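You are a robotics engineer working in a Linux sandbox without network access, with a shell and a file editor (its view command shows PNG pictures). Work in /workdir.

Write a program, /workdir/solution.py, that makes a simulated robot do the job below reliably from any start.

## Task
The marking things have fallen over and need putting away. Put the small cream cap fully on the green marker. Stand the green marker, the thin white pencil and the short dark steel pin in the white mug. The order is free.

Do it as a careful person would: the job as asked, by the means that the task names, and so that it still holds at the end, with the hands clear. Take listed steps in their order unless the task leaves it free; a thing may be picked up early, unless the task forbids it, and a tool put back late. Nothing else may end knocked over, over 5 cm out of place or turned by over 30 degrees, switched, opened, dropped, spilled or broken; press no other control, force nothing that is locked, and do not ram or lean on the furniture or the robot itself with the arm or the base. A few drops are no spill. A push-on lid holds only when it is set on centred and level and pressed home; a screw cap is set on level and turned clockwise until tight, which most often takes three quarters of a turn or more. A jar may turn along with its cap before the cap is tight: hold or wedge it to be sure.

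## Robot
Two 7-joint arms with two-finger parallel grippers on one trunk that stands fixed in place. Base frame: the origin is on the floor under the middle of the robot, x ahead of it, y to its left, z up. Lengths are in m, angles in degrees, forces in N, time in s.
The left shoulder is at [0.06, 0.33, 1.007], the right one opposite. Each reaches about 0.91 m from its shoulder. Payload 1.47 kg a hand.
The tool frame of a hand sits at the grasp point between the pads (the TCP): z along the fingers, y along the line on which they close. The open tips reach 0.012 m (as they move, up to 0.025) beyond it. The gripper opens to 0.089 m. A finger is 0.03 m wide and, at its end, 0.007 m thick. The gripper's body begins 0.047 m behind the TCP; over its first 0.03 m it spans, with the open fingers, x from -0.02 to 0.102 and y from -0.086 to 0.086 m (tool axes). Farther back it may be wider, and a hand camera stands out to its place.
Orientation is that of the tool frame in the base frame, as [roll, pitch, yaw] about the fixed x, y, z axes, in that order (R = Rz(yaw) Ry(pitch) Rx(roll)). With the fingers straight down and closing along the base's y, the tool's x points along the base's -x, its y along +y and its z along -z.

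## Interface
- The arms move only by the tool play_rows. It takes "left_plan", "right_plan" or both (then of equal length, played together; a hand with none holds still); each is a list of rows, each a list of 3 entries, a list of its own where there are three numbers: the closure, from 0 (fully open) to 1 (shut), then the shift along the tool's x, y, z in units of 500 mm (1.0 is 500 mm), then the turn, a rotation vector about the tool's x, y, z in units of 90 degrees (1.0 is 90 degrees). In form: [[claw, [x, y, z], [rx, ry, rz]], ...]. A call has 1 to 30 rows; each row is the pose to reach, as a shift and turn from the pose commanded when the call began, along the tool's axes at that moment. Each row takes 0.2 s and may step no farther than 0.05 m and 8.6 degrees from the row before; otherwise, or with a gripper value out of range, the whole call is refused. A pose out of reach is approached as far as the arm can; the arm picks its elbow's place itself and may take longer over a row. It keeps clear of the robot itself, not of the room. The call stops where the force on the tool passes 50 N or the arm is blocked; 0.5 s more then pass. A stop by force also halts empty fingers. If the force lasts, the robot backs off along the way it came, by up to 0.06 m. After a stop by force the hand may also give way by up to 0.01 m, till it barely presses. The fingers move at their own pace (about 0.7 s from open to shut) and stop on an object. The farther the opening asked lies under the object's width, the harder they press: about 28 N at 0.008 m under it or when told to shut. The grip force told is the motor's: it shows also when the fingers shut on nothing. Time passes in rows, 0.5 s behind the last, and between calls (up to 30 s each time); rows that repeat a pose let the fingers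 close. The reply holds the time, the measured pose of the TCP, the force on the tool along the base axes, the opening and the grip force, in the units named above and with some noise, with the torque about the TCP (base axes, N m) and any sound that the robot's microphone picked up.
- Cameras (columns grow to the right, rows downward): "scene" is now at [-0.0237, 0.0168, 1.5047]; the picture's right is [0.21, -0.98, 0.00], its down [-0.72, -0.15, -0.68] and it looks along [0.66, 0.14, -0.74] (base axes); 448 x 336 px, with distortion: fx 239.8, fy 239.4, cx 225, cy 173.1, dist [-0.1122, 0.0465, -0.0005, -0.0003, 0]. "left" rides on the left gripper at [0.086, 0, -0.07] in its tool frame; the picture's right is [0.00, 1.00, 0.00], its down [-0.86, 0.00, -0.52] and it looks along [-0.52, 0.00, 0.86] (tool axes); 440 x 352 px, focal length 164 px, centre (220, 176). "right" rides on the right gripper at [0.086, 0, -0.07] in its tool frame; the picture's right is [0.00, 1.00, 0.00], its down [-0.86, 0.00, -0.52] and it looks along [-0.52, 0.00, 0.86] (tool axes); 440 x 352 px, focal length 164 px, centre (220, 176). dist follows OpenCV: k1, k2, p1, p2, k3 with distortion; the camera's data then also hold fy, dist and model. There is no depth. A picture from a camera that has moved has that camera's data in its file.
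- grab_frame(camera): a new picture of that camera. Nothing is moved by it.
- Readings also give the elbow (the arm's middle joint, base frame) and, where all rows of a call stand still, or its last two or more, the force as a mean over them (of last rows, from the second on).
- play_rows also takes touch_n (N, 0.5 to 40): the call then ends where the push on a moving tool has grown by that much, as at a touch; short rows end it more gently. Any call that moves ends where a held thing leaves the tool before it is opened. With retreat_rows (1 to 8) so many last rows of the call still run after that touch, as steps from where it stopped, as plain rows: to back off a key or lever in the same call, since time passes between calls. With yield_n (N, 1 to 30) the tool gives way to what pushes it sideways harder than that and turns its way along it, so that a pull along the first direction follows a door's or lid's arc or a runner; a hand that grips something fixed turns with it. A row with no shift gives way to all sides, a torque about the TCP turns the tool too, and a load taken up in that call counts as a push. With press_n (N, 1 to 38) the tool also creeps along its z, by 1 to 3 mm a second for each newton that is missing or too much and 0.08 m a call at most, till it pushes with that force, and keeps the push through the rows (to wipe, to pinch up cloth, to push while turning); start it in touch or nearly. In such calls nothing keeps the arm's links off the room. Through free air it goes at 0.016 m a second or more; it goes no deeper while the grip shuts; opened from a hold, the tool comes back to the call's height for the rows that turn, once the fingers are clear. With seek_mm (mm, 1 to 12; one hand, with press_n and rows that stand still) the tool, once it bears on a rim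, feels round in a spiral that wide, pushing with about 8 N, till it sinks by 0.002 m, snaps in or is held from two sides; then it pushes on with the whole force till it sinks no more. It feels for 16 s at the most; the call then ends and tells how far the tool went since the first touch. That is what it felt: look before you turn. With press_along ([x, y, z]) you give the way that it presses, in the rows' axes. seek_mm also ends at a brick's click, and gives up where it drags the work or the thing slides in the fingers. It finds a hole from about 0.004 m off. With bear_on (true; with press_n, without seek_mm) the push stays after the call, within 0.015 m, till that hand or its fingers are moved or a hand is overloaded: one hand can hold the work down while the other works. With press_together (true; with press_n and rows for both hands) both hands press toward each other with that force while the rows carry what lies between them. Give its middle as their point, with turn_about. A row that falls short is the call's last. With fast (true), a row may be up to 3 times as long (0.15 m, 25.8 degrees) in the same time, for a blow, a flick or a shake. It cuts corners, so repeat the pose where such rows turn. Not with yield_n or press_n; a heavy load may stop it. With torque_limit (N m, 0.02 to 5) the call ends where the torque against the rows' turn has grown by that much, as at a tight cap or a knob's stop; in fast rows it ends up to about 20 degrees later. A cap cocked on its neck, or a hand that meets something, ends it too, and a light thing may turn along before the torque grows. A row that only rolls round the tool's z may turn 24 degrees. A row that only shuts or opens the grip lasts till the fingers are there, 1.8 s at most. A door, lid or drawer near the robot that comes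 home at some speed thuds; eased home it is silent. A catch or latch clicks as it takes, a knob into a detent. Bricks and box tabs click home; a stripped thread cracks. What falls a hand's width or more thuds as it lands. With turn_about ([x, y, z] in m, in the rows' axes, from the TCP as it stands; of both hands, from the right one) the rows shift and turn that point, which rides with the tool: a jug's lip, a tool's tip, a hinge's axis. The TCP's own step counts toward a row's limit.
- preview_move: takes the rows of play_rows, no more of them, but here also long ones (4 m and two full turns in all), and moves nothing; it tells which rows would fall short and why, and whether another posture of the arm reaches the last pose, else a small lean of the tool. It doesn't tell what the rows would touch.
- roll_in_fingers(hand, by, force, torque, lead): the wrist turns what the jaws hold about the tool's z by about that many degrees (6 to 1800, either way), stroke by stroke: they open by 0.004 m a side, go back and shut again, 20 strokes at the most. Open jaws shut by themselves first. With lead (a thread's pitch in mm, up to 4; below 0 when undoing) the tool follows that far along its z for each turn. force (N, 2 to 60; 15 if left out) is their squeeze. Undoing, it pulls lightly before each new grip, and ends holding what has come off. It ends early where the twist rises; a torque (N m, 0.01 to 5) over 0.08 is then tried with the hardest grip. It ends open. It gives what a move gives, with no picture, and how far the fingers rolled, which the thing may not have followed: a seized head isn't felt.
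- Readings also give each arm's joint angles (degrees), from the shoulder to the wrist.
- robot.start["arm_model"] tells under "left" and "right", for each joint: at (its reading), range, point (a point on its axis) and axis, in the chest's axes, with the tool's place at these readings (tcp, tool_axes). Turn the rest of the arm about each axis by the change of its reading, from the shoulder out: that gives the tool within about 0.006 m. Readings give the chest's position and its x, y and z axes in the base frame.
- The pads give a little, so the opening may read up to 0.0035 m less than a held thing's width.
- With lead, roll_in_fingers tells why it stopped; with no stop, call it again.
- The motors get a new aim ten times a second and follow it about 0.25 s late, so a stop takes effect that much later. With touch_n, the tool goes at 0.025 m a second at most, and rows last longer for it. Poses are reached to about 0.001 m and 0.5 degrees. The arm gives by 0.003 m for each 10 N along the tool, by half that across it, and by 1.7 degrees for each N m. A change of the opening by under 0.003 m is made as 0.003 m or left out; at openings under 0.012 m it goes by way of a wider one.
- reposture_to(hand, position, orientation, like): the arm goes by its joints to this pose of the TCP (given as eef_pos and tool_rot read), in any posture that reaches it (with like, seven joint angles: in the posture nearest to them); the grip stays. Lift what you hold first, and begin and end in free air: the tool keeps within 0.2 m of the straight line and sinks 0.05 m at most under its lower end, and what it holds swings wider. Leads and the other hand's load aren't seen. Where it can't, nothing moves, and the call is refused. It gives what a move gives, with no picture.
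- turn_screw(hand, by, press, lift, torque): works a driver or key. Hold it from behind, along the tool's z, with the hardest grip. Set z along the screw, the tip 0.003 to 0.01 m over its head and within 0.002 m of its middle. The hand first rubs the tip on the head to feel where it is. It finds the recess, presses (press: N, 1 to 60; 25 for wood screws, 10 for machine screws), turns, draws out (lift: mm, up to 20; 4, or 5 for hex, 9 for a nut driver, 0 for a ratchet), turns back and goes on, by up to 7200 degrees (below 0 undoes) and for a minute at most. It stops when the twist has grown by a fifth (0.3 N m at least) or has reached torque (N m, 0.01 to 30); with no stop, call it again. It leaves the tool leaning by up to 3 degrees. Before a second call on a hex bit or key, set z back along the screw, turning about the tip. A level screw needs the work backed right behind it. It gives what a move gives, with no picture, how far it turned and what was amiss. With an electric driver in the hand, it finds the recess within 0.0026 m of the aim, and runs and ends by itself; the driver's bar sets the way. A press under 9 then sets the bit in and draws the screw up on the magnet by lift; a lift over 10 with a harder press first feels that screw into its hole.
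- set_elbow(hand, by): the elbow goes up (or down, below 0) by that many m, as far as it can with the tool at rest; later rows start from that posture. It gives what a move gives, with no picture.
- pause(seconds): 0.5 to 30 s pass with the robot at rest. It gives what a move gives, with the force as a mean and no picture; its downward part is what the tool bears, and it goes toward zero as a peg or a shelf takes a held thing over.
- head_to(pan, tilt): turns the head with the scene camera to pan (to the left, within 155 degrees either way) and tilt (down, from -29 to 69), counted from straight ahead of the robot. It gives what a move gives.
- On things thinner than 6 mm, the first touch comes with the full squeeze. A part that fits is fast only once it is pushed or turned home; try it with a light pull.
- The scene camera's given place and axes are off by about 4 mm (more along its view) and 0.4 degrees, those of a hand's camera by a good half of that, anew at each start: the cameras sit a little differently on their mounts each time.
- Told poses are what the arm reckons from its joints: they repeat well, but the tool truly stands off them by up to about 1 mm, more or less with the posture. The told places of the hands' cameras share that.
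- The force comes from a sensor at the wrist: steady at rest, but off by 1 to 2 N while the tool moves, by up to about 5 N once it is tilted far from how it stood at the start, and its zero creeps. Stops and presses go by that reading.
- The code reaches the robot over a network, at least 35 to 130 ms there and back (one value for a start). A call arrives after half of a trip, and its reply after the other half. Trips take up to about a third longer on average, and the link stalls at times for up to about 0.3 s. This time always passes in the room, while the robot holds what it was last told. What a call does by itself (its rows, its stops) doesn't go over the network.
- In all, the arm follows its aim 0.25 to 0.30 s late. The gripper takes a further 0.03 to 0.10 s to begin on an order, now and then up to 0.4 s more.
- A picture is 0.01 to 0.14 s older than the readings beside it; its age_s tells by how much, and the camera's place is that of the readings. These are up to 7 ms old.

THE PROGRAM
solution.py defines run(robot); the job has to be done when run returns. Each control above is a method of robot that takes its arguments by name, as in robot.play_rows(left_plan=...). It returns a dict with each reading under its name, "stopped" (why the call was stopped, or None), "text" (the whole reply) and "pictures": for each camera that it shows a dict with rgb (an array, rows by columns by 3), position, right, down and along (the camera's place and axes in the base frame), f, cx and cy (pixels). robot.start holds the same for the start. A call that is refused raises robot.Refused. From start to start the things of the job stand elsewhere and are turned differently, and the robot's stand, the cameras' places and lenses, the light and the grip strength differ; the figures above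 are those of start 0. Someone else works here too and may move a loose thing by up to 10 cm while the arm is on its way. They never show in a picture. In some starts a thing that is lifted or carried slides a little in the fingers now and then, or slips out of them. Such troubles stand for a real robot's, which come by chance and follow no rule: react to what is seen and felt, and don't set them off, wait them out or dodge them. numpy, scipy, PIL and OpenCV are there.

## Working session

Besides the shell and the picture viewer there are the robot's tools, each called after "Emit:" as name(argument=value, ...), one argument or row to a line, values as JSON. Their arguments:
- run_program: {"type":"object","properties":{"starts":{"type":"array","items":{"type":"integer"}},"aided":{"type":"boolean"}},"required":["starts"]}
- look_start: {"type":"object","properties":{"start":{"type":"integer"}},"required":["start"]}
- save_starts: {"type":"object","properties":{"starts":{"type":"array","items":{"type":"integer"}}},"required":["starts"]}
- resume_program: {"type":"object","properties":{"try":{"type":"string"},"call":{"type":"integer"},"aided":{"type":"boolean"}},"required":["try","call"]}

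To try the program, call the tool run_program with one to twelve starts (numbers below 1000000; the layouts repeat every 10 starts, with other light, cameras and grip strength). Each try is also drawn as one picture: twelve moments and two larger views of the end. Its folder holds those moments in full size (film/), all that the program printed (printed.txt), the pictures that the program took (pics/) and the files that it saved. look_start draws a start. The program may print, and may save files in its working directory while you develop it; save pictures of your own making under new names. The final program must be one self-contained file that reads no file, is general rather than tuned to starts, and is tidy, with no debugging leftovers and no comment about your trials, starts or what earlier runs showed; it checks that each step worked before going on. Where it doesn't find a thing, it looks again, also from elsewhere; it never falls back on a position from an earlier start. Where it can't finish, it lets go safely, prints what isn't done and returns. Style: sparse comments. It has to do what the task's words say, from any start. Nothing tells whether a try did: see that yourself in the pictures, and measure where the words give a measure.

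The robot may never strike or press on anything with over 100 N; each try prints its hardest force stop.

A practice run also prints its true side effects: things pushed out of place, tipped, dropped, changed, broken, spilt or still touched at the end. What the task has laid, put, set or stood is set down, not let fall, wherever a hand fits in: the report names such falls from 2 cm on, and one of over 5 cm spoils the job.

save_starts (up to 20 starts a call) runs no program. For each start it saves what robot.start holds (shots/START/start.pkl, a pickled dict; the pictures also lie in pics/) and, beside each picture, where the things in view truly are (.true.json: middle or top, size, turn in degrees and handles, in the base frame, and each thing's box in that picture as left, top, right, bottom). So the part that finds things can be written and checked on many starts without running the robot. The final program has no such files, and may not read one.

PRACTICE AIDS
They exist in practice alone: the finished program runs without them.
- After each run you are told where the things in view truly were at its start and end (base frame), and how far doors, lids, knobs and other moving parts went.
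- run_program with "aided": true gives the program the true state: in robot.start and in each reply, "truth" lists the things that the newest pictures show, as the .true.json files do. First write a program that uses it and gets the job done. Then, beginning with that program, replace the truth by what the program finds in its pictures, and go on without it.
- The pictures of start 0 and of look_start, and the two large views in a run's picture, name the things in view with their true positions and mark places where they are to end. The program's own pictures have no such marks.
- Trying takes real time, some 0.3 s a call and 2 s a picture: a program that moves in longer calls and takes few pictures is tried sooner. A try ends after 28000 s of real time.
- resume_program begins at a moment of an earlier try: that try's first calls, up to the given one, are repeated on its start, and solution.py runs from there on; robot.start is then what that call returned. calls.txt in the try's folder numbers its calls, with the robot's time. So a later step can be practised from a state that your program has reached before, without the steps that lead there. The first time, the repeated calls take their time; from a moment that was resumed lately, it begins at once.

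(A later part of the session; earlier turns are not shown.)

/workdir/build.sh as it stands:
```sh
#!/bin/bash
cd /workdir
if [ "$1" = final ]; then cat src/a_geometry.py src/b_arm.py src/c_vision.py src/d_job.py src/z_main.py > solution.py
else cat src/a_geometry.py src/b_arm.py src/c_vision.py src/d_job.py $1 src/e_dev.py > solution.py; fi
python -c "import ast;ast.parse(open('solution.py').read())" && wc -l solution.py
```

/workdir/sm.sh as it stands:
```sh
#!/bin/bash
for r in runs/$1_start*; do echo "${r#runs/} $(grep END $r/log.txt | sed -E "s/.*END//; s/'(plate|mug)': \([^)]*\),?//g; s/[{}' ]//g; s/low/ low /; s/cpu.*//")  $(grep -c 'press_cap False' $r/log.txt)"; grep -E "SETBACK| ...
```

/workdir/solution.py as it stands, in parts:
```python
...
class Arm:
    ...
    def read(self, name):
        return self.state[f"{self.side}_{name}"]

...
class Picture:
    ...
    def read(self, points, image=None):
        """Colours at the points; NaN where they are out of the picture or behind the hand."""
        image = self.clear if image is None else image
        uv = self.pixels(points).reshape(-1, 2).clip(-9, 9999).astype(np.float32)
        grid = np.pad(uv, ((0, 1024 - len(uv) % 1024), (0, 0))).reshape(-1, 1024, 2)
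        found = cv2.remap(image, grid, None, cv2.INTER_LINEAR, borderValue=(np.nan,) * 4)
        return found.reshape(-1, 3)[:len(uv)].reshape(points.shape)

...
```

Emit:
run_program(
  starts=[270,271,272,273,274,275,276,277,278,279],
  aided=true,
)

```text
start 270: the program ran to its end; ended at 292 s after 156 calls; force stops 0; side effects: none; picture: runs/054_start270/film.png
truly, at the start (base frame, m): timber marker middle [0.521, 0.159, 0.876], turned -90.0 degrees; water mug middle [0.679, -0.086, 0.91], turned -148.0 degrees; mechanical pencil middle [0.493, 0.039, 0.874], turned -90.0 degrees; steel pin middle [0.497, -0.06, 0.875], turned -90.0 degrees; marker cap middle [0.53, -0.131, 0.897], turned -90.0 degrees
truly, at the end (base frame, m): timber marker middle [0.523, 0.105, 0.877], turned -90.0 degrees; water mug middle [0.679, -0.086, 0.91], turned -148.0 degrees; mechanical pencil middle [0.493, 0.039, 0.874], turned -90.0 degrees; steel pin middle [0.497, -0.06, 0.875], turned -90.0 degrees; pale end board middle [0.683, 0.385, 0.879], turned -128.0 degrees; marker cap middle [0.589, 0.104, 0.877], turned 88.0 degrees

start 271: the program ran to its end; ended at 246 s after 130 calls; force stops 0; side effects: none; picture: runs/054_start271/film.png
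truly, at the start (base frame, m): timber marker middle [0.571, 0.209, 0.876], turned -90.0 degrees; water mug middle [0.734, -0.041, 0.91], turned -142.0 degrees; mechanical pencil middle [0.543, 0.089, 0.874], turned -90.0 degrees; steel pin middle [0.547, -0.01, 0.875], turned -90.0 degrees; marker cap middle [0.58, -0.081, 0.897], turned -90.0 degrees
truly, at the end (base frame, m): timber marker middle [0.549, 0.154, 0.877], turned -90.0 degrees; water mug middle [0.734, -0.041, 0.91], turned -142.0 degrees; mechanical pencil middle [0.543, 0.089, 0.874], turned -90.0 degrees; steel pin middle [0.547, -0.01, 0.875], turned -90.0 degrees; marker cap middle [0.615, 0.155, 0.879], turned 91.0 degrees; pale end board middle [0.733, 0.435, 0.879], turned -128.0 degrees

start 272: the program ran to its end; ended at 424 s after 223 calls; force stops 0; side effects: none; picture: runs/054_start272/film.png
truly, at the start (base frame, m): timber marker middle [0.521, 0.109, 0.876], turned -90.0 degrees; water mug middle [0.691, 0.088, 0.91], turned 169.0 degrees; mechanical pencil middle [0.493, -0.011, 0.874], turned -90.0 degrees; steel pin middle [0.497, -0.11, 0.875], turned -90.0 degrees; marker cap middle [0.53, -0.181, 0.897], turned -90.0 degrees
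truly, at the end (base frame, m): timber marker middle [0.498, 0.055, 0.877], turned -90.0 degrees; water mug middle [0.691, 0.088, 0.91], turned 169.0 degrees; mechanical pencil middle [0.51, 0.006, 0.874], turned 90.0 degrees; steel pin middle [0.497, -0.11, 0.875], turned -90.0 degrees; pale end board middle [0.683, 0.335, 0.879], turned -128.0 degrees; marker cap middle [0.564, 0.056, 0.877], turned 89.0 degrees
the fingers met something on their way to the cap; looking again

start 273: the program ran to its end; ended at 279 s after 154 calls; force stops 0; side effects: none; picture: runs/054_start273/film.png
truly, at the start (base frame, m): timber marker middle [0.571, 0.209, 0.876], turned -90.0 degrees; water mug middle [0.723, 0.044, 0.91], turned 83.0 degrees; mechanical pencil middle [0.543, 0.089, 0.874], turned -90.0 degrees; steel pin middle [0.547, -0.01, 0.875], turned -90.0 degrees; marker cap middle [0.58, -0.081, 0.897], turned -90.0 degrees
truly, at the end (base frame, m): timber marker middle [0.548, 0.155, 0.877], turned -90.0 degrees; water mug middle [0.723, 0.044, 0.91], turned 83.0 degrees; mechanical pencil middle [0.543, 0.089, 0.874], turned -90.0 degrees; steel pin middle [0.547, -0.01, 0.875], turned -90.0 degrees; marker cap middle [0.613, 0.156, 0.878], turned 90.0 degrees; pale end board middle [0.733, 0.435, 0.879], turned -128.0 degrees

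start 274: the program ran to its end; ended at 302 s after 173 calls; force stops 0; side effects: none; picture: runs/054_start274/film.png
truly, at the start (base frame, m): timber marker middle [0.521, 0.159, 0.876], turned -90.0 degrees; water mug middle [0.687, -0.006, 0.91], turned -157.0 degrees; mechanical pencil middle [0.493, 0.039, 0.874], turned -90.0 degrees; steel pin middle [0.498, -0.06, 0.875], turned -90.0 degrees; marker cap middle [0.53, -0.131, 0.897], turned -90.0 degrees
truly, at the end (base frame, m): timber marker middle [0.526, 0.024, 0.877], turned -60.0 degrees; water mug middle [0.631, -0.064, 0.91], turned -154.0 degrees; mechanical pencil middle [0.51, 0.106, 0.874], turned -90.0 degrees; steel pin middle [0.498, -0.06, 0.875], turned -90.0 degrees; pale end board middle [0.683, 0.385, 0.879], turned -128.0 degrees; marker cap middle [0.583, 0.056, 0.878], turned -61.0 degrees

start 275: the program ran to its end; ended at 301 s after 164 calls; force stops 0; side effects: none; picture: runs/054_start275/film.png
truly, at the start (base frame, m): timber marker middle [0.471, 0.209, 0.876], turned -90.0 degrees; water mug middle [0.587, -0.067, 0.91], turned -50.0 degrees; mechanical pencil middle [0.443, 0.089, 0.874], turned -90.0 degrees; steel pin middle [0.447, -0.01, 0.875], turned -90.0 degrees; marker cap middle [0.48, -0.081, 0.897], turned -90.0 degrees
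truly, at the end (base frame, m): timber marker middle [0.449, 0.154, 0.877], turned -90.0 degrees; water mug middle [0.587, -0.067, 0.91], turned -50.0 degrees; mechanical pencil middle [0.493, 0.087, 0.874], turned -90.0 degrees; steel pin middle [0.447, -0.01, 0.875], turned -90.0 degrees; pale end board middle [0.633, 0.435, 0.879], turned -128.0 degrees; marker cap middle [0.514, 0.154, 0.878], turned 91.0 degrees

start 276: the program ran to its end; ended at 280 s after 135 calls; force stops 0; side effects: none; picture: runs/054_start276/film.png
truly, at the start (base frame, m): timber marker middle [0.521, 0.159, 0.876], turned -90.0 degrees; water mug middle [0.659, -0.048, 0.91], turned 91.0 degrees; mechanical pencil middle [0.493, 0.039, 0.874], turned -90.0 degrees; steel pin middle [0.497, -0.06, 0.875], turned -90.0 degrees; marker cap middle [0.53, -0.131, 0.897], turned -90.0 degrees
truly, at the end (base frame, m): timber marker middle [0.5, 0.023, 0.877], turned -60.0 degrees; water mug middle [0.659, -0.048, 0.91], turned 91.0 degrees; mechanical pencil middle [0.44, 0.124, 0.874], turned -93.0 degrees; steel pin middle [0.497, -0.06, 0.875], turned -90.0 degrees; pale end board middle [0.683, 0.385, 0.879], turned -128.0 degrees; marker cap middle [0.557, 0.056, 0.878], turned 121.0 degrees
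the pencil has moved; looking again

start 277: the program ran to its end; ended at 233 s after 113 calls; force stops 0; side effects: none; picture: runs/054_start277/film.png
truly, at the start (base frame, m): timber marker middle [0.571, 0.159, 0.876], turned -90.0 degrees; water mug middle [0.741, 0.015, 0.91], turned 37.0 degrees; mechanical pencil middle [0.543, 0.039, 0.874], turned -90.0 degrees; steel pin middle [0.548, -0.06, 0.875], turned -90.0 degrees; marker cap middle [0.58, -0.131, 0.897], turned -90.0 degrees
truly, at the end (base frame, m): timber marker middle [0.549, 0.104, 0.877], turned -90.0 degrees; water mug middle [0.741, 0.015, 0.91], turned 37.0 degrees; mechanical pencil middle [0.543, 0.039, 0.874], turned -90.0 degrees; steel pin middle [0.548, -0.06, 0.875], turned -90.0 degrees; pale end board middle [0.733, 0.385, 0.879], turned -128.0 degrees; marker cap middle [0.615, 0.106, 0.878], turned 90.0 degrees

start 278: the program ran to its end; ended at 295 s after 162 calls; force stops 0; side effects: none; picture: runs/054_start278/film.png
truly, at the start (base frame, m): timber marker middle [0.521, 0.159, 0.876], turned -90.0 degrees; water mug middle [0.684, -0.114, 0.91], turned 117.0 degrees; mechanical pencil middle [0.493, 0.039, 0.874], turned -90.0 degrees; steel pin middle [0.497, -0.06, 0.875], turned -90.0 degrees; marker cap middle [0.53, -0.131, 0.897], turned -90.0 degrees
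truly, at the end (base frame, m): timber marker middle [0.478, 0.092, 0.877], turned -150.0 degrees; water mug middle [0.684, -0.114, 0.91], turned 117.0 degrees; mechanical pencil middle [0.61, 0.079, 0.874], turned -120.0 degrees; steel pin middle [0.497, -0.06, 0.875], turned -90.0 degrees; pale end board middle [0.683, 0.385, 0.879], turned -128.0 degrees; marker cap middle [0.51, 0.035, 0.878], turned -151.0 degrees

start 279: the program ran to its end; ended at 221 s after 116 calls; force stops 0; side effects: none; picture: runs/054_start279/film.png
truly, at the start (base frame, m): timber marker middle [0.521, 0.109, 0.876], turned -90.0 degrees; water mug middle [0.641, -0.198, 0.91], turned -14.0 degrees; mechanical pencil middle [0.493, -0.011, 0.874], turned -90.0 degrees; steel pin middle [0.497, -0.11, 0.875], turned -90.0 degrees; marker cap middle [0.53, -0.181, 0.897], turned -90.0 degrees
truly, at the end (base frame, m): timber marker middle [0.499, 0.056, 0.877], turned -90.0 degrees; water mug middle [0.641, -0.198, 0.91], turned -14.0 degrees; mechanical pencil middle [0.493, -0.011, 0.874], turned -90.0 degrees; steel pin middle [0.497, -0.11, 0.875], turned -90.0 degrees; pale end board middle [0.683, 0.335, 0.879], turned -128.0 degrees; marker cap middle [0.565, 0.056, 0.878], turned 177.0 degrees
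```

```bash
cd /workdir && ./sm.sh 054; grep -h -E "fit_newcomer|fit_held_marker|press_cap|mouth_sign" runs/054_start27[0-4]/log.txt | cut -c1-130; echo; cat runs/054_start272/log.txt | cut -c1-200 | head -90
```

```text
054_start270 marker:(89,0.869),pencil:(90,0.87),pin:(90,0.869),cap:(89,0.866), low 1.1839  0
054_start271 marker:(89,0.869),pencil:(90,0.87),pin:(90,0.869),cap:(89,0.867), low 1.1702  0
054_start272 marker:(89,0.868),pencil:(90,0.87),pin:(90,0.869),cap:(89,0.866) low 1.1369  0
     [104] SETBACK grasp the fingers met something on their way to the cap
054_start273 marker:(89,0.869),pencil:(90,0.87),pin:(90,0.869),cap:(89,0.87) low 1.161  0
054_start274 marker:(89,0.868),pencil:(90,0.87),pin:(90,0.869),cap:(89,0.868) low 1.133  0
054_start275 marker:(89,0.868),pencil:(90,0.87),pin:(90,0.869),cap:(89,0.867), low 1.1868  0
054_start276 marker:(89,0.868),pencil:(90,0.87),pin:(90,0.869),cap:(89,0.867) low 1.1441  0
     [55] SETBACK grasp the pencil has moved
054_start277 marker:(89,0.869),pencil:(90,0.87),pin:(90,0.869),cap:(89,0.87) low 1.1559  0
054_start278 marker:(89,0.869),pencil:(90,0.87),pin:(90,0.869),cap:(89,0.867) low 1.179  0
054_start279 marker:(90,0.868),pencil:(90,0.87),pin:(90,0.869),cap:(90,0.87), low 1.2429  0
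[54] mouth_sign mouth_first 0.00 hd 94
[56] mouth_sign mouth_first -0.16 hd -86
[75] mouth_sign mouth_first -0.19 hd 31
[77] mouth_sign mouth_first 0.53 hd -149
[95] mouth_sign mouth_first 0.43 hd 0
[97] mouth_sign mouth_first -0.22 hd -180
[128] fit_newcomer line_up cap 0.89 dfoot [ 0.  -0.  -0.7] dang 0.5
[129] fit_held_marker line_up 0.75 dtop [-3.3 -0.   0.1] dang 3.3
[131] fit_newcomer line_up cap 0.91 dfoot [ 0.7  0.  -0.7] dang 0.1
[132] fit_held_marker line_up 0.74 dtop [-2.8 -0.   0.3] dang 3.9
[147] done press_cap True
[54] mouth_sign mouth_first -0.16 hd 95
[56] mouth_sign mouth_first 0.27 hd -85
[101] fit_newcomer line_up cap 0.81 dfoot [ 0.  -0.  -0.3] dang 0.4
[102] fit_held_marker line_up 0.76 dtop [ 0.3 -0.   1.1] dang 2.8
[104] fit_newcomer line_up cap 0.83 dfoot [-1.4 -0.  -0.5] dang 0.7
[105] fit_held_marker line_up 0.76 dtop [-0.2 -0.   1.4] dang 3.9
[121] done press_cap True
[54] mouth_sign mouth_first -0.05 hd 23
[56] mouth_sign mouth_first 0.54 hd -157
[74] mouth_sign mouth_first 0.00 hd 1
[76] mouth_sign mouth_first 0.00 hd -179
[161] mouth_sign mouth_first 0.55 hd -3
[163] mouth_sign mouth_first -0.24 hd 177
[192] fit_newcomer line_up cap 0.76 dfoot [ 2.   0.  -1.7] dang 0.1
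[193] fit_held_marker line_up 0.84 dtop [-3.2 -0.   1.5] dang 2.1
[196] fit_newcomer line_up cap 0.84 dfoot [ 1.6 -0.  -1.7] dang 0.4
[197] fit_held_marker line_up 0.86 dtop [-3.  -0.   1.5] dang 1.2
[213] done press_cap True
[53] mouth_sign mouth_first -0.22 hd 89
[55] mouth_sign mouth_first 0.55 hd -91
[73] mouth_sign mouth_first -0.23 hd 90
[75] mouth_sign mouth_first 0.77 hd -90
[104] fit_newcomer line_up cap 0.69 dfoot [ 0.1 -0.   0.6] dang 4.7
[105] fit_held_marker line_up 0.89 dtop [-1.7 -0.   1. ] dang 0.7
[109] fit_newcomer line_up cap 0.74 dfoot [ 1.8  0.  -1.1] dang 3.3
[110] fit_held_marker line_up 0.84 dtop [-0.6 -0.   1.6] dang 2.0
[112] fit_newcomer line_up cap 0.82 dfoot [ 1.7 -0.  -1.1] dang 1.9
[113] fit_held_marker line_up 0.86 dtop [-1.5 -0.   1.2] dang 1.4
[135] done press_cap True
[82] mouth_sign mouth_first -0.13 hd 1
[84] mouth_sign mouth_first 0.28 hd -179
[124] fit_newcomer line_up cap 0.74 dfoot [ 1.3  0.  -1.5] dang 0.0
[125] fit_held_marker line_up 0.86 dtop [-0.6 -0.   0.2] dang 1.1
[127] fit_newcomer line_up cap 0.77 dfoot [ 1.3  0.  -1.3] dang 0.0
[128] fit_held_marker line_up 0.83 dtop [-1.5  0.  -0.5] dang 0.0
[131] fit_newcomer line_up cap 0.74 dfoot [ 0.   0.  -1.4] dang 0.7
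[132] fit_held_marker line_up 0.84 dtop [-1.2  0.   0.4] dang 1.7
[134] fit_newcomer line_up cap 0.74 dfoot [ 1.3  0.  -1.5] dang 1.4
[135] fit_held_marker line_up 0.81 dtop [-1.7 -0.  -0.5] dang 0.7
[138] fit_newcomer line_up cap 0.77 dfoot [ 0.7 -0.  -1.2] dang 0.1
[139] fit_held_marker line_up 0.85 dtop [-0.6  0.   0.7] dang 2.1
[154] done press_cap True

[18] find_lying find marker n=1 0.65 err [1.3 1.3 0. ] tilt 90 hd 0/0
[18] find_mug survey n=6 0.63 [0.7 1.1] table 0.8665
[18] find_lying find marker n=6 0.74 err [ 1.5  0.7 -3. ] tilt 90 hd 0/0
[18] find_lying find pencil n=6 0.76 err [ 2.3  0.9 -3.8] tilt 90 hd -0/0
[18] find_lying find pin n=6 0.93 err [ 2.   0.6 -3.5] tilt 90 hd -0/0
[18] find_standing_cap find n=6 0.86 err [ 1.9  1.8 -3. ] tilt 0 hd 0/0
[18] done survey 
[18] done choose_grasp cap right cap interim False cost 0.15 yaw 90
[22] find_standing_cap find n=2 0.89 err [-0.4  2.1 -3. ] tilt 0 hd 0/0
[22] done choose_grasp cap right cap interim False cost 0.15 yaw 90
[27] find_standing_cap confirm n=1 0.91 err [-1.2  2.3 -3. ] tilt 0 hd 0/0
[30] in hand marker cap right [-1.5  0.3 21.7] model [ 0.3  0.  25.5] tilt 0 exp 0 op 0.0147
[30] done grasp 
[30] done pick 
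[33] MOVED marker cap [0.466, -0.053, 0.903] -> [0.485, -0.045, 0.878] yaw -156.0 -158.0 tilt 40 87 FAULT run
[50] find_mug survey n=6 0.60 [1.1 1. ] table 0.8665
[50] find_lying find marker n=6 0.73 err [ 2.   0.4 -3. ] tilt 90 hd 0/0
[50] find_lying find pencil n=6 0.76 err [ 3.   0.7 -3.8] tilt 90 hd -0/0
[50] find_lying find pin n=6 0.93 err [ 1.   0.5 -3.5] tilt 90 hd -0/0
[50] find_standing_cap find n=6 0.24 err [114.2 -22.3  16. ] tilt 87 hd 0/-68
[50] find_lying find cap n=6 0.78 err [ 2.3  0.7 -4.5] tilt 87 hd 23/-68
[50] done survey 
[50] done choose_grasp cap right cap interim True cost 1.55 yaw 23
[52] find_standing_cap find n=1 0.22 err [ 97.5 -42.8  16. ] tilt 87 hd 0/-68
[52] find_lying find cap n=1 0.89 err [ 0.3 -0.3 -4.5] tilt 87 hd 23/-68
[54] mouth_sign mouth_first -0.05 hd 23
[56] mouth_sign mouth_first 0.54 hd -157
[56] done choose_grasp cap right cap interim True cost 1.81 yaw 23
[59] fit_lying confirm cap 0.68 err [ 1.1 -0.9 -4.5] tilt 87 hd -158/-68
[59] fit_lying confirm cap 0.68 err [ 1.1 -0.9 -4.5] tilt 87 hd -158/-68
[60] MOVED mechanical pencil [0.493, -0.011, 0.874] -> [0.525, 0.047, 0.874] yaw -90.0 -91.0 tilt 90 90 lower g
[61] done lower 2.1
[64] in hand marker cap right [22.6  0.7 17.2] model [22.3  0.  18.7] tilt 88 exp 90 op 0.0147
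[64] done grasp 
[67] done lower 6.2
[68] MOVED marker cap [0.485, 0.055, 0.884] -> [0.485, 0.059, 0.877] yaw 43.0 -92.0 tilt 87 90 put_down g
[69] done put_down 
[69] done choose_grasp cap right cap interim False cost 0.22 yaw -0
[72] find_standing_cap find n=1 0.34 err [-97.  114.1  20.1] tilt 90 hd 0/-2
[72] find_lying find cap n=1 0.82 err [ 23.5 -13.3  -0.4] tilt 90 hd 1/-2
[74] mouth_sign mouth_first 0.00 hd 1
[76] mouth_sign mouth_first 0.00 hd -179
[76] done choose_grasp cap right cap interim False cost 0.22 yaw 1
[76] done pick 
[76] done choose_grasp marker left marker interim False cost 0.18 yaw 0
[85] done unwind right load None
[88] find_lying find marker n=1 0.76 err [0.  1.  0.1] tilt 90 hd 0/0
[88] done choose_grasp marker left marker interim False cost 0.18 yaw 0
[91] fit_lying confirm marker 0.78 err [-1.5  0.6  0.1] tilt 90 hd -1/0
[91] fit_lying confirm marker 0.78 err [-1.5  0.6  0.1] tilt 90 hd -1/0
[93] done lower 0.0
[95] fit_lying confirm marker 0.75 err [-0.2  0.7  1.1] tilt 90 hd -1/0
[95] fit_lying confirm marker 0.75 err [-0.2  0.7  1.1] tilt 90 hd -1/0
[97] in hand timber marker left [ 2.6 -0.3 19.6] model [ 2.5  0.  19.2] tilt 90 exp 90 op 0.0129
[97] done grasp 
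[97] done pick 
[97] done choose_grasp cap right cap interim True cost 2.49 yaw 1
[100] find_standing_cap find n=1 0.24 err [ 106.9 -125.2   21.1] tilt 90 hd 0/-2
[100] find_lying find cap n=1 0.73 err [ 18.5 -13.3   0.6] tilt 90 hd 1/-2
[100] done choose_grasp cap right cap interim False cost 0.22 yaw 1
[103] fit_lying confirm cap 0.67 err [ 27.  -13.2   0.6] tilt 90 hd 0/-2
[103] fit_lying confirm cap 0.74 err [ 76.3 -13.9   0.6] tilt 90 hd 1/-2
[104] done lower 10.1
[104] SETBACK grasp the fingers met something on their way to the cap
[115] done unwind right load None
[119] done lower -0.0
[121] done put_down 
[138] find_mug survey n=6 0.70 [-3.1 -0.9] table 0.8706
[138] find_lying find marker n=6 0.71 err [ 1.5 -0.8  0.1] tilt 90 hd 1/0
[138] find_lying find pencil n=6 0.76 err [1.5 0.6 0.3] tilt 90 hd -1/0
[138] find_lying find pin n=6 0.92 err [1.3 1.6 0.6] tilt 90 hd 0/0
[138] find_standing_cap find n=6 0.21 err [ 113.3 -128.1   21.1] tilt 90 hd 0/-4
[138] find_lying find cap n=6 0.67 err [-0.2 -0.9  0.6] tilt 90 hd -5/-4
[138] done survey 
[138] done choose_grasp cap right pencil interim True cost 1.25 yaw 179
[140] find_lying find pencil n=1 0.89 err [ 0.3 -0.1  0.3] tilt 90 hd -0/0
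[140] done choose_grasp cap right pencil interim True cost 1.36 yaw 180
[145] fit_lying confirm pencil 0.86 err [0.  0.5 0.3] tilt 90 hd -0/0
[145] fit_lying confirm pencil 0.86 err [0.  0.5 0.3] tilt 90 hd -0/0
[147] done lower -1.5
[149] fit_lying confirm pencil 0.79 err [ 0.3  0.6 -0.2] tilt 90 hd -0/0
[149] fit_lying confirm pencil 0.79 err [ 0.3  0.6 -0.2] tilt 90 hd -0/0
[151] in hand mechanical pencil right [29.4 -0.  23.1] model [28.2  0.  22.4] tilt 90 exp 90 op 0.0091
[151] done grasp 
[155] done lower 0.2
[157] done put_down 
[157] done choose_grasp cap right cap interim False cost 0.22 yaw -5
[159] find_standing_cap find n=1 0.32 err [-96.5 115.5  20.6] tilt 90 hd 0/-3
[159] find_lying find cap n=1 0.91 err [ 0.  -0.9  0.1] tilt 90 hd -3/-3
[161] mouth_sign mouth_first 0.55 hd -3
```

```bash
cd /workdir && ./build.sh final && awk 'length>120{print FILENAME": "FNR": "length}' solution.py; python -m pyflakes solution.py 2>&1 | head; python - <<'E'
import ast,re
s=open('/workdir/solution.py').read()
t=ast.parse(s)
names=set()
for n in ast.walk(t):
    if isinstance(n,(ast.FunctionDef,ast.ClassDef)): names.add(n.name)
for n in t.body:
    if isinstance(n,ast.Assign):
        for x in ast.walk(n.targets[0]):
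            if isinstance(x,ast.Name): names.add(x.id)
    if isinstance(n,(ast.Import,ast.ImportFrom)):
        for a in n.names: names.add(a.asname or a.name)
for n in sorted(names):
    if len(re.findall(r'\b'+n+r'\b',s))<2: print('unused',n)
E
grep -n -i -E "truth|open\(|pickle|trial|debug" solution.py; cat endpics.py
```

```text
1462 solution.py
python3.13: No module named pyflakes
unused run
import sys, glob, json, re, numpy as np, cv2
from PIL import Image, ImageDraw
mugs = eval(sys.argv[2])
rows=[]
for run in sorted(glob.glob(f'runs/{sys.argv[1]}_start*')):
    n=int(run.split('start')[1])
    if n not in mugs: continue
    fs=sorted(glob.glob(run+'/pics/*.png'), key=lambda f:int(f.split('/')[-1].split('_')[0]))
    fs=[f for f in fs if 'scene' not in f][-3:]
    tiles=[]
    for f in fs:
        j=json.load(open(f[:-4]+'.json')); im=np.array(Image.open(f).convert('RGB'))
        d=np.array([*mugs[n],0.96])-j['position']; z=d@j['along']
        u,v=int(j['cx']+j['f']*(d@j['right'])/z),int(j['cy']+j['f']*(d@j['down'])/z)
        r=55; im=np.pad(im,((300,300),(300,300),(0,0)))[v+300-r:v+300+r,u+300-r:u+300+r]
        tiles.append(cv2.resize(im,(260,260),interpolation=cv2.INTER_CUBIC))
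    t=Image.fromarray(np.hstack(tiles)); ImageDraw.Draw(t).text((3,3),str(n),fill=(255,0,0)); rows.append(np.array(t))
if len(rows)%2: rows.append(rows[0]*0)
Image.fromarray(np.vstack([np.hstack(rows[i:i+2]) for i in range(0,len(rows),2)])).save('v/ends.png')
```

Emit:
run_program(
  starts=[4000,4001,4002,4003,4004,4005,4006,4007,4008,4009],
)

```text
start 4000: the program ran to its end; ended at 418 s after 239 calls; force stops 0; side effects: none; picture: runs/055_start4000/film.png
truly, at the start (base frame, m): timber marker middle [0.521, 0.159, 0.876], turned -90.0 degrees; water mug middle [0.679, -0.086, 0.91], turned -148.0 degrees; mechanical pencil middle [0.493, 0.039, 0.874], turned -90.0 degrees; steel pin middle [0.497, -0.06, 0.875], turned -90.0 degrees; marker cap middle [0.53, -0.131, 0.897], turned -90.0 degrees
truly, at the end (base frame, m): timber marker middle [0.669, -0.098, 0.945], turned -82.0 degrees; water mug middle [0.678, -0.086, 0.91], turned -147.0 degrees; mechanical pencil middle [0.71, -0.049, 0.946], turned -35.0 degrees; steel pin middle [0.7, -0.099, 0.92], turned 44.0 degrees; pale end board middle [0.683, 0.385, 0.879], turned -128.0 degrees; marker cap middle [0.662, -0.103, 1.01], turned 147.0 degrees
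the marker has moved; looking again
the marker slipped out of the left hand; looking again

start 4001: the program ran to its end; ended at 340 s after 217 calls; force stops 0; side effects: none; picture: runs/055_start4001/film.png
truly, at the start (base frame, m): timber marker middle [0.571, 0.209, 0.876], turned -90.0 degrees; water mug middle [0.734, -0.041, 0.91], turned -142.0 degrees; mechanical pencil middle [0.543, 0.089, 0.874], turned -90.0 degrees; steel pin middle [0.547, -0.01, 0.875], turned -90.0 degrees; marker cap middle [0.58, -0.081, 0.897], turned -90.0 degrees
truly, at the end (base frame, m): timber marker middle [0.732, -0.06, 0.945], turned -144.0 degrees; water mug middle [0.735, -0.042, 0.91], turned -142.0 degrees; mechanical pencil middle [0.763, -0.062, 0.946], turned -144.0 degrees; steel pin middle [0.757, -0.011, 0.921], turned -111.0 degrees; pale end board middle [0.733, 0.435, 0.879], turned -128.0 degrees; marker cap middle [0.727, -0.067, 1.01], turned -155.0 degrees
the pin has moved; looking again

start 4002: the program ran to its end; ended at 493 s after 282 calls; force stops 0; side effects: none; picture: runs/055_start4002/film.png
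truly, at the start (base frame, m): timber marker middle [0.521, 0.109, 0.876], turned -90.0 degrees; water mug middle [0.691, 0.088, 0.91], turned 169.0 degrees; mechanical pencil middle [0.493, -0.011, 0.874], turned -90.0 degrees; steel pin middle [0.497, -0.11, 0.875], turned -90.0 degrees; marker cap middle [0.53, -0.181, 0.897], turned -90.0 degrees
truly, at the end (base frame, m): timber marker middle [0.683, 0.065, 0.945], turned -138.0 degrees; water mug middle [0.693, 0.088, 0.91], turned 168.0 degrees; mechanical pencil middle [0.74, 0.076, 0.947], turned -140.0 degrees; steel pin middle [0.719, 0.065, 0.92], turned -164.0 degrees; pale end board middle [0.683, 0.335, 0.879], turned -128.0 degrees; marker cap middle [0.673, 0.062, 1.009], turned 154.0 degrees
the cap slipped out of the right hand; looking again
the cap slipped out of the right hand; looking again

start 4003: the program ran to its end; ended at 318 s after 193 calls; force stops 0; side effects: none; picture: runs/055_start4003/film.png
truly, at the start (base frame, m): timber marker middle [0.571, 0.209, 0.876], turned -90.0 degrees; water mug middle [0.723, 0.044, 0.91], turned 83.0 degrees; mechanical pencil middle [0.543, 0.089, 0.874], turned -90.0 degrees; steel pin middle [0.547, -0.01, 0.875], turned -90.0 degrees; marker cap middle [0.58, -0.081, 0.897], turned -90.0 degrees
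truly, at the end (base frame, m): timber marker middle [0.713, -0.003, 0.945], turned -137.0 degrees; water mug middle [0.722, 0.041, 0.91], turned 83.0 degrees; mechanical pencil middle [0.752, 0.014, 0.946], turned -142.0 degrees; steel pin middle [0.73, 0.005, 0.921], turned 44.0 degrees; pale end board middle [0.733, 0.435, 0.879], turned -128.0 degrees

start 4004: the program ran to its end; ended at 346 s after 205 calls; force stops 0; side effects: none; picture: runs/055_start4004/film.png
truly, at the start (base frame, m): timber marker middle [0.521, 0.159, 0.876], turned -90.0 degrees; water mug middle [0.687, -0.006, 0.91], turned -157.0 degrees; mechanical pencil middle [0.493, 0.039, 0.874], turned -90.0 degrees; steel pin middle [0.498, -0.06, 0.875], turned -90.0 degrees; marker cap middle [0.53, -0.131, 0.897], turned -90.0 degrees
truly, at the end (base frame, m): timber marker middle [0.733, 0.002, 0.945], turned -133.0 degrees; water mug middle [0.689, -0.005, 0.91], turned -158.0 degrees; mechanical pencil middle [0.691, -0.032, 0.946], turned -153.0 degrees; steel pin middle [0.716, -0.019, 0.921], turned 111.0 degrees; pale end board middle [0.683, 0.385, 0.879], turned -128.0 degrees
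the pin slipped out of the right hand; looking again

start 4005: the program ran to its end; ended at 389 s after 239 calls; force stops 0; side effects: none; picture: runs/055_start4005/film.png
truly, at the start (base frame, m): timber marker middle [0.471, 0.209, 0.876], turned -90.0 degrees; water mug middle [0.587, -0.067, 0.91], turned -50.0 degrees; mechanical pencil middle [0.443, 0.089, 0.874], turned -90.0 degrees; steel pin middle [0.448, -0.01, 0.875], turned -90.0 degrees; marker cap middle [0.48, -0.081, 0.897], turned -90.0 degrees
truly, at the end (base frame, m): timber marker middle [0.554, -0.075, 0.945], turned 173.0 degrees; water mug middle [0.586, -0.065, 0.91], turned -51.0 degrees; mechanical pencil middle [0.576, -0.04, 0.927], turned 0.0 degrees; steel pin middle [0.592, -0.035, 0.921], turned 164.0 degrees; pale end board middle [0.633, 0.435, 0.879], turned -128.0 degrees; marker cap middle [0.546, -0.079, 1.009], turned -126.0 degrees
the pencil has moved; looking again

start 4006: the program ran to its end; ended at 587 s after 318 calls; force stops 0; side effects: none; picture: runs/055_start4006/film.png
truly, at the start (base frame, m): timber marker middle [0.521, 0.159, 0.876], turned -90.0 degrees; water mug middle [0.659, -0.048, 0.91], turned 91.0 degrees; mechanical pencil middle [0.493, 0.039, 0.874], turned -90.0 degrees; steel pin middle [0.497, -0.06, 0.875], turned -90.0 degrees; marker cap middle [0.53, -0.131, 0.897], turned -90.0 degrees
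truly, at the end (base frame, m): timber marker middle [0.68, -0.084, 0.945], turned 59.0 degrees; water mug middle [0.658, -0.047, 0.91], turned 91.0 degrees; mechanical pencil middle [0.656, -0.046, 0.929], turned -68.0 degrees; steel pin middle [0.67, -0.042, 0.921], turned -43.0 degrees; pale end board middle [0.683, 0.385, 0.879], turned -128.0 degrees; marker cap middle [0.685, -0.088, 1.01], turned 117.0 degrees
the marker slipped out of the left hand; looking again
the cap slipped out of the right hand; looking again

start 4007: the program ran to its end; ended at 325 s after 204 calls; force stops 0; side effects: none; picture: runs/055_start4007/film.png
truly, at the start (base frame, m): timber marker middle [0.571, 0.159, 0.876], turned -90.0 degrees; water mug middle [0.741, 0.015, 0.91], turned 37.0 degrees; mechanical pencil middle [0.543, 0.039, 0.874], turned -90.0 degrees; steel pin middle [0.547, -0.06, 0.875], turned -90.0 degrees; marker cap middle [0.58, -0.131, 0.897], turned -90.0 degrees
truly, at the end (base frame, m): timber marker middle [0.759, -0.004, 0.943], turned -145.0 degrees; water mug middle [0.741, 0.013, 0.91], turned 38.0 degrees; mechanical pencil middle [0.74, -0.029, 0.946], turned -159.0 degrees; steel pin middle [0.739, 0.026, 0.921], turned -41.0 degrees; pale end board middle [0.733, 0.385, 0.879], turned -128.0 degrees
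the capped marker slipped out of the left hand; looking again

start 4008: the program ran to its end; ended at 302 s after 185 calls; force stops 0; side effects: none; picture: runs/055_start4008/film.png
truly, at the start (base frame, m): timber marker middle [0.521, 0.159, 0.876], turned -90.0 degrees; water mug middle [0.684, -0.114, 0.91], turned 117.0 degrees; mechanical pencil middle [0.493, 0.039, 0.874], turned -90.0 degrees; steel pin middle [0.497, -0.06, 0.875], turned -90.0 degrees; marker cap middle [0.53, -0.131, 0.897], turned -90.0 degrees
truly, at the end (base frame, m): timber marker middle [0.722, -0.125, 0.945], turned -26.0 degrees; water mug middle [0.685, -0.112, 0.91], turned 118.0 degrees; mechanical pencil middle [0.691, -0.091, 0.947], turned -33.0 degrees; steel pin middle [0.709, -0.108, 0.921], turned -55.0 degrees; pale end board middle [0.683, 0.385, 0.879], turned -128.0 degrees; marker cap middle [0.731, -0.126, 1.01], turned -43.0 degrees

start 4009: the program ran to its end; ended at 297 s after 172 calls; force stops 0; side effects: none; picture: runs/055_start4009/film.png
truly, at the start (base frame, m): timber marker middle [0.521, 0.109, 0.876], turned -90.0 degrees; water mug middle [0.641, -0.198, 0.91], turned -14.0 degrees; mechanical pencil middle [0.493, -0.011, 0.874], turned -90.0 degrees; steel pin middle [0.497, -0.11, 0.875], turned -90.0 degrees; marker cap middle [0.53, -0.181, 0.897], turned -90.0 degrees
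truly, at the end (base frame, m): timber marker middle [0.603, -0.193, 0.936], turned -77.0 degrees; water mug middle [0.64, -0.195, 0.91], turned -15.0 degrees; mechanical pencil middle [0.653, -0.171, 0.946], turned -42.0 degrees; steel pin middle [0.633, -0.214, 0.921], turned 31.0 degrees; marker cap middle [0.57, -0.209, 0.99], turned -10.0 degrees; pale end board middle [0.683, 0.335, 0.879], turned -128.0 degrees
```

```bash
cd /workdir && python endpics.py 055 "{4000:(.678,-.086),4001:(.735,-.042),4002:(.693,.088),4003:(.722,.041),4004:(.689,-.005),4005:(.586,-.065),4006:(.658,-.047),4007:(.741,.013),4008:(.685,-.112),4009:(.64,-.195)}"; ls runs/055_start4000
```

```text
calls.txt
film
film.png
pics
printed.txt
solution.py
```

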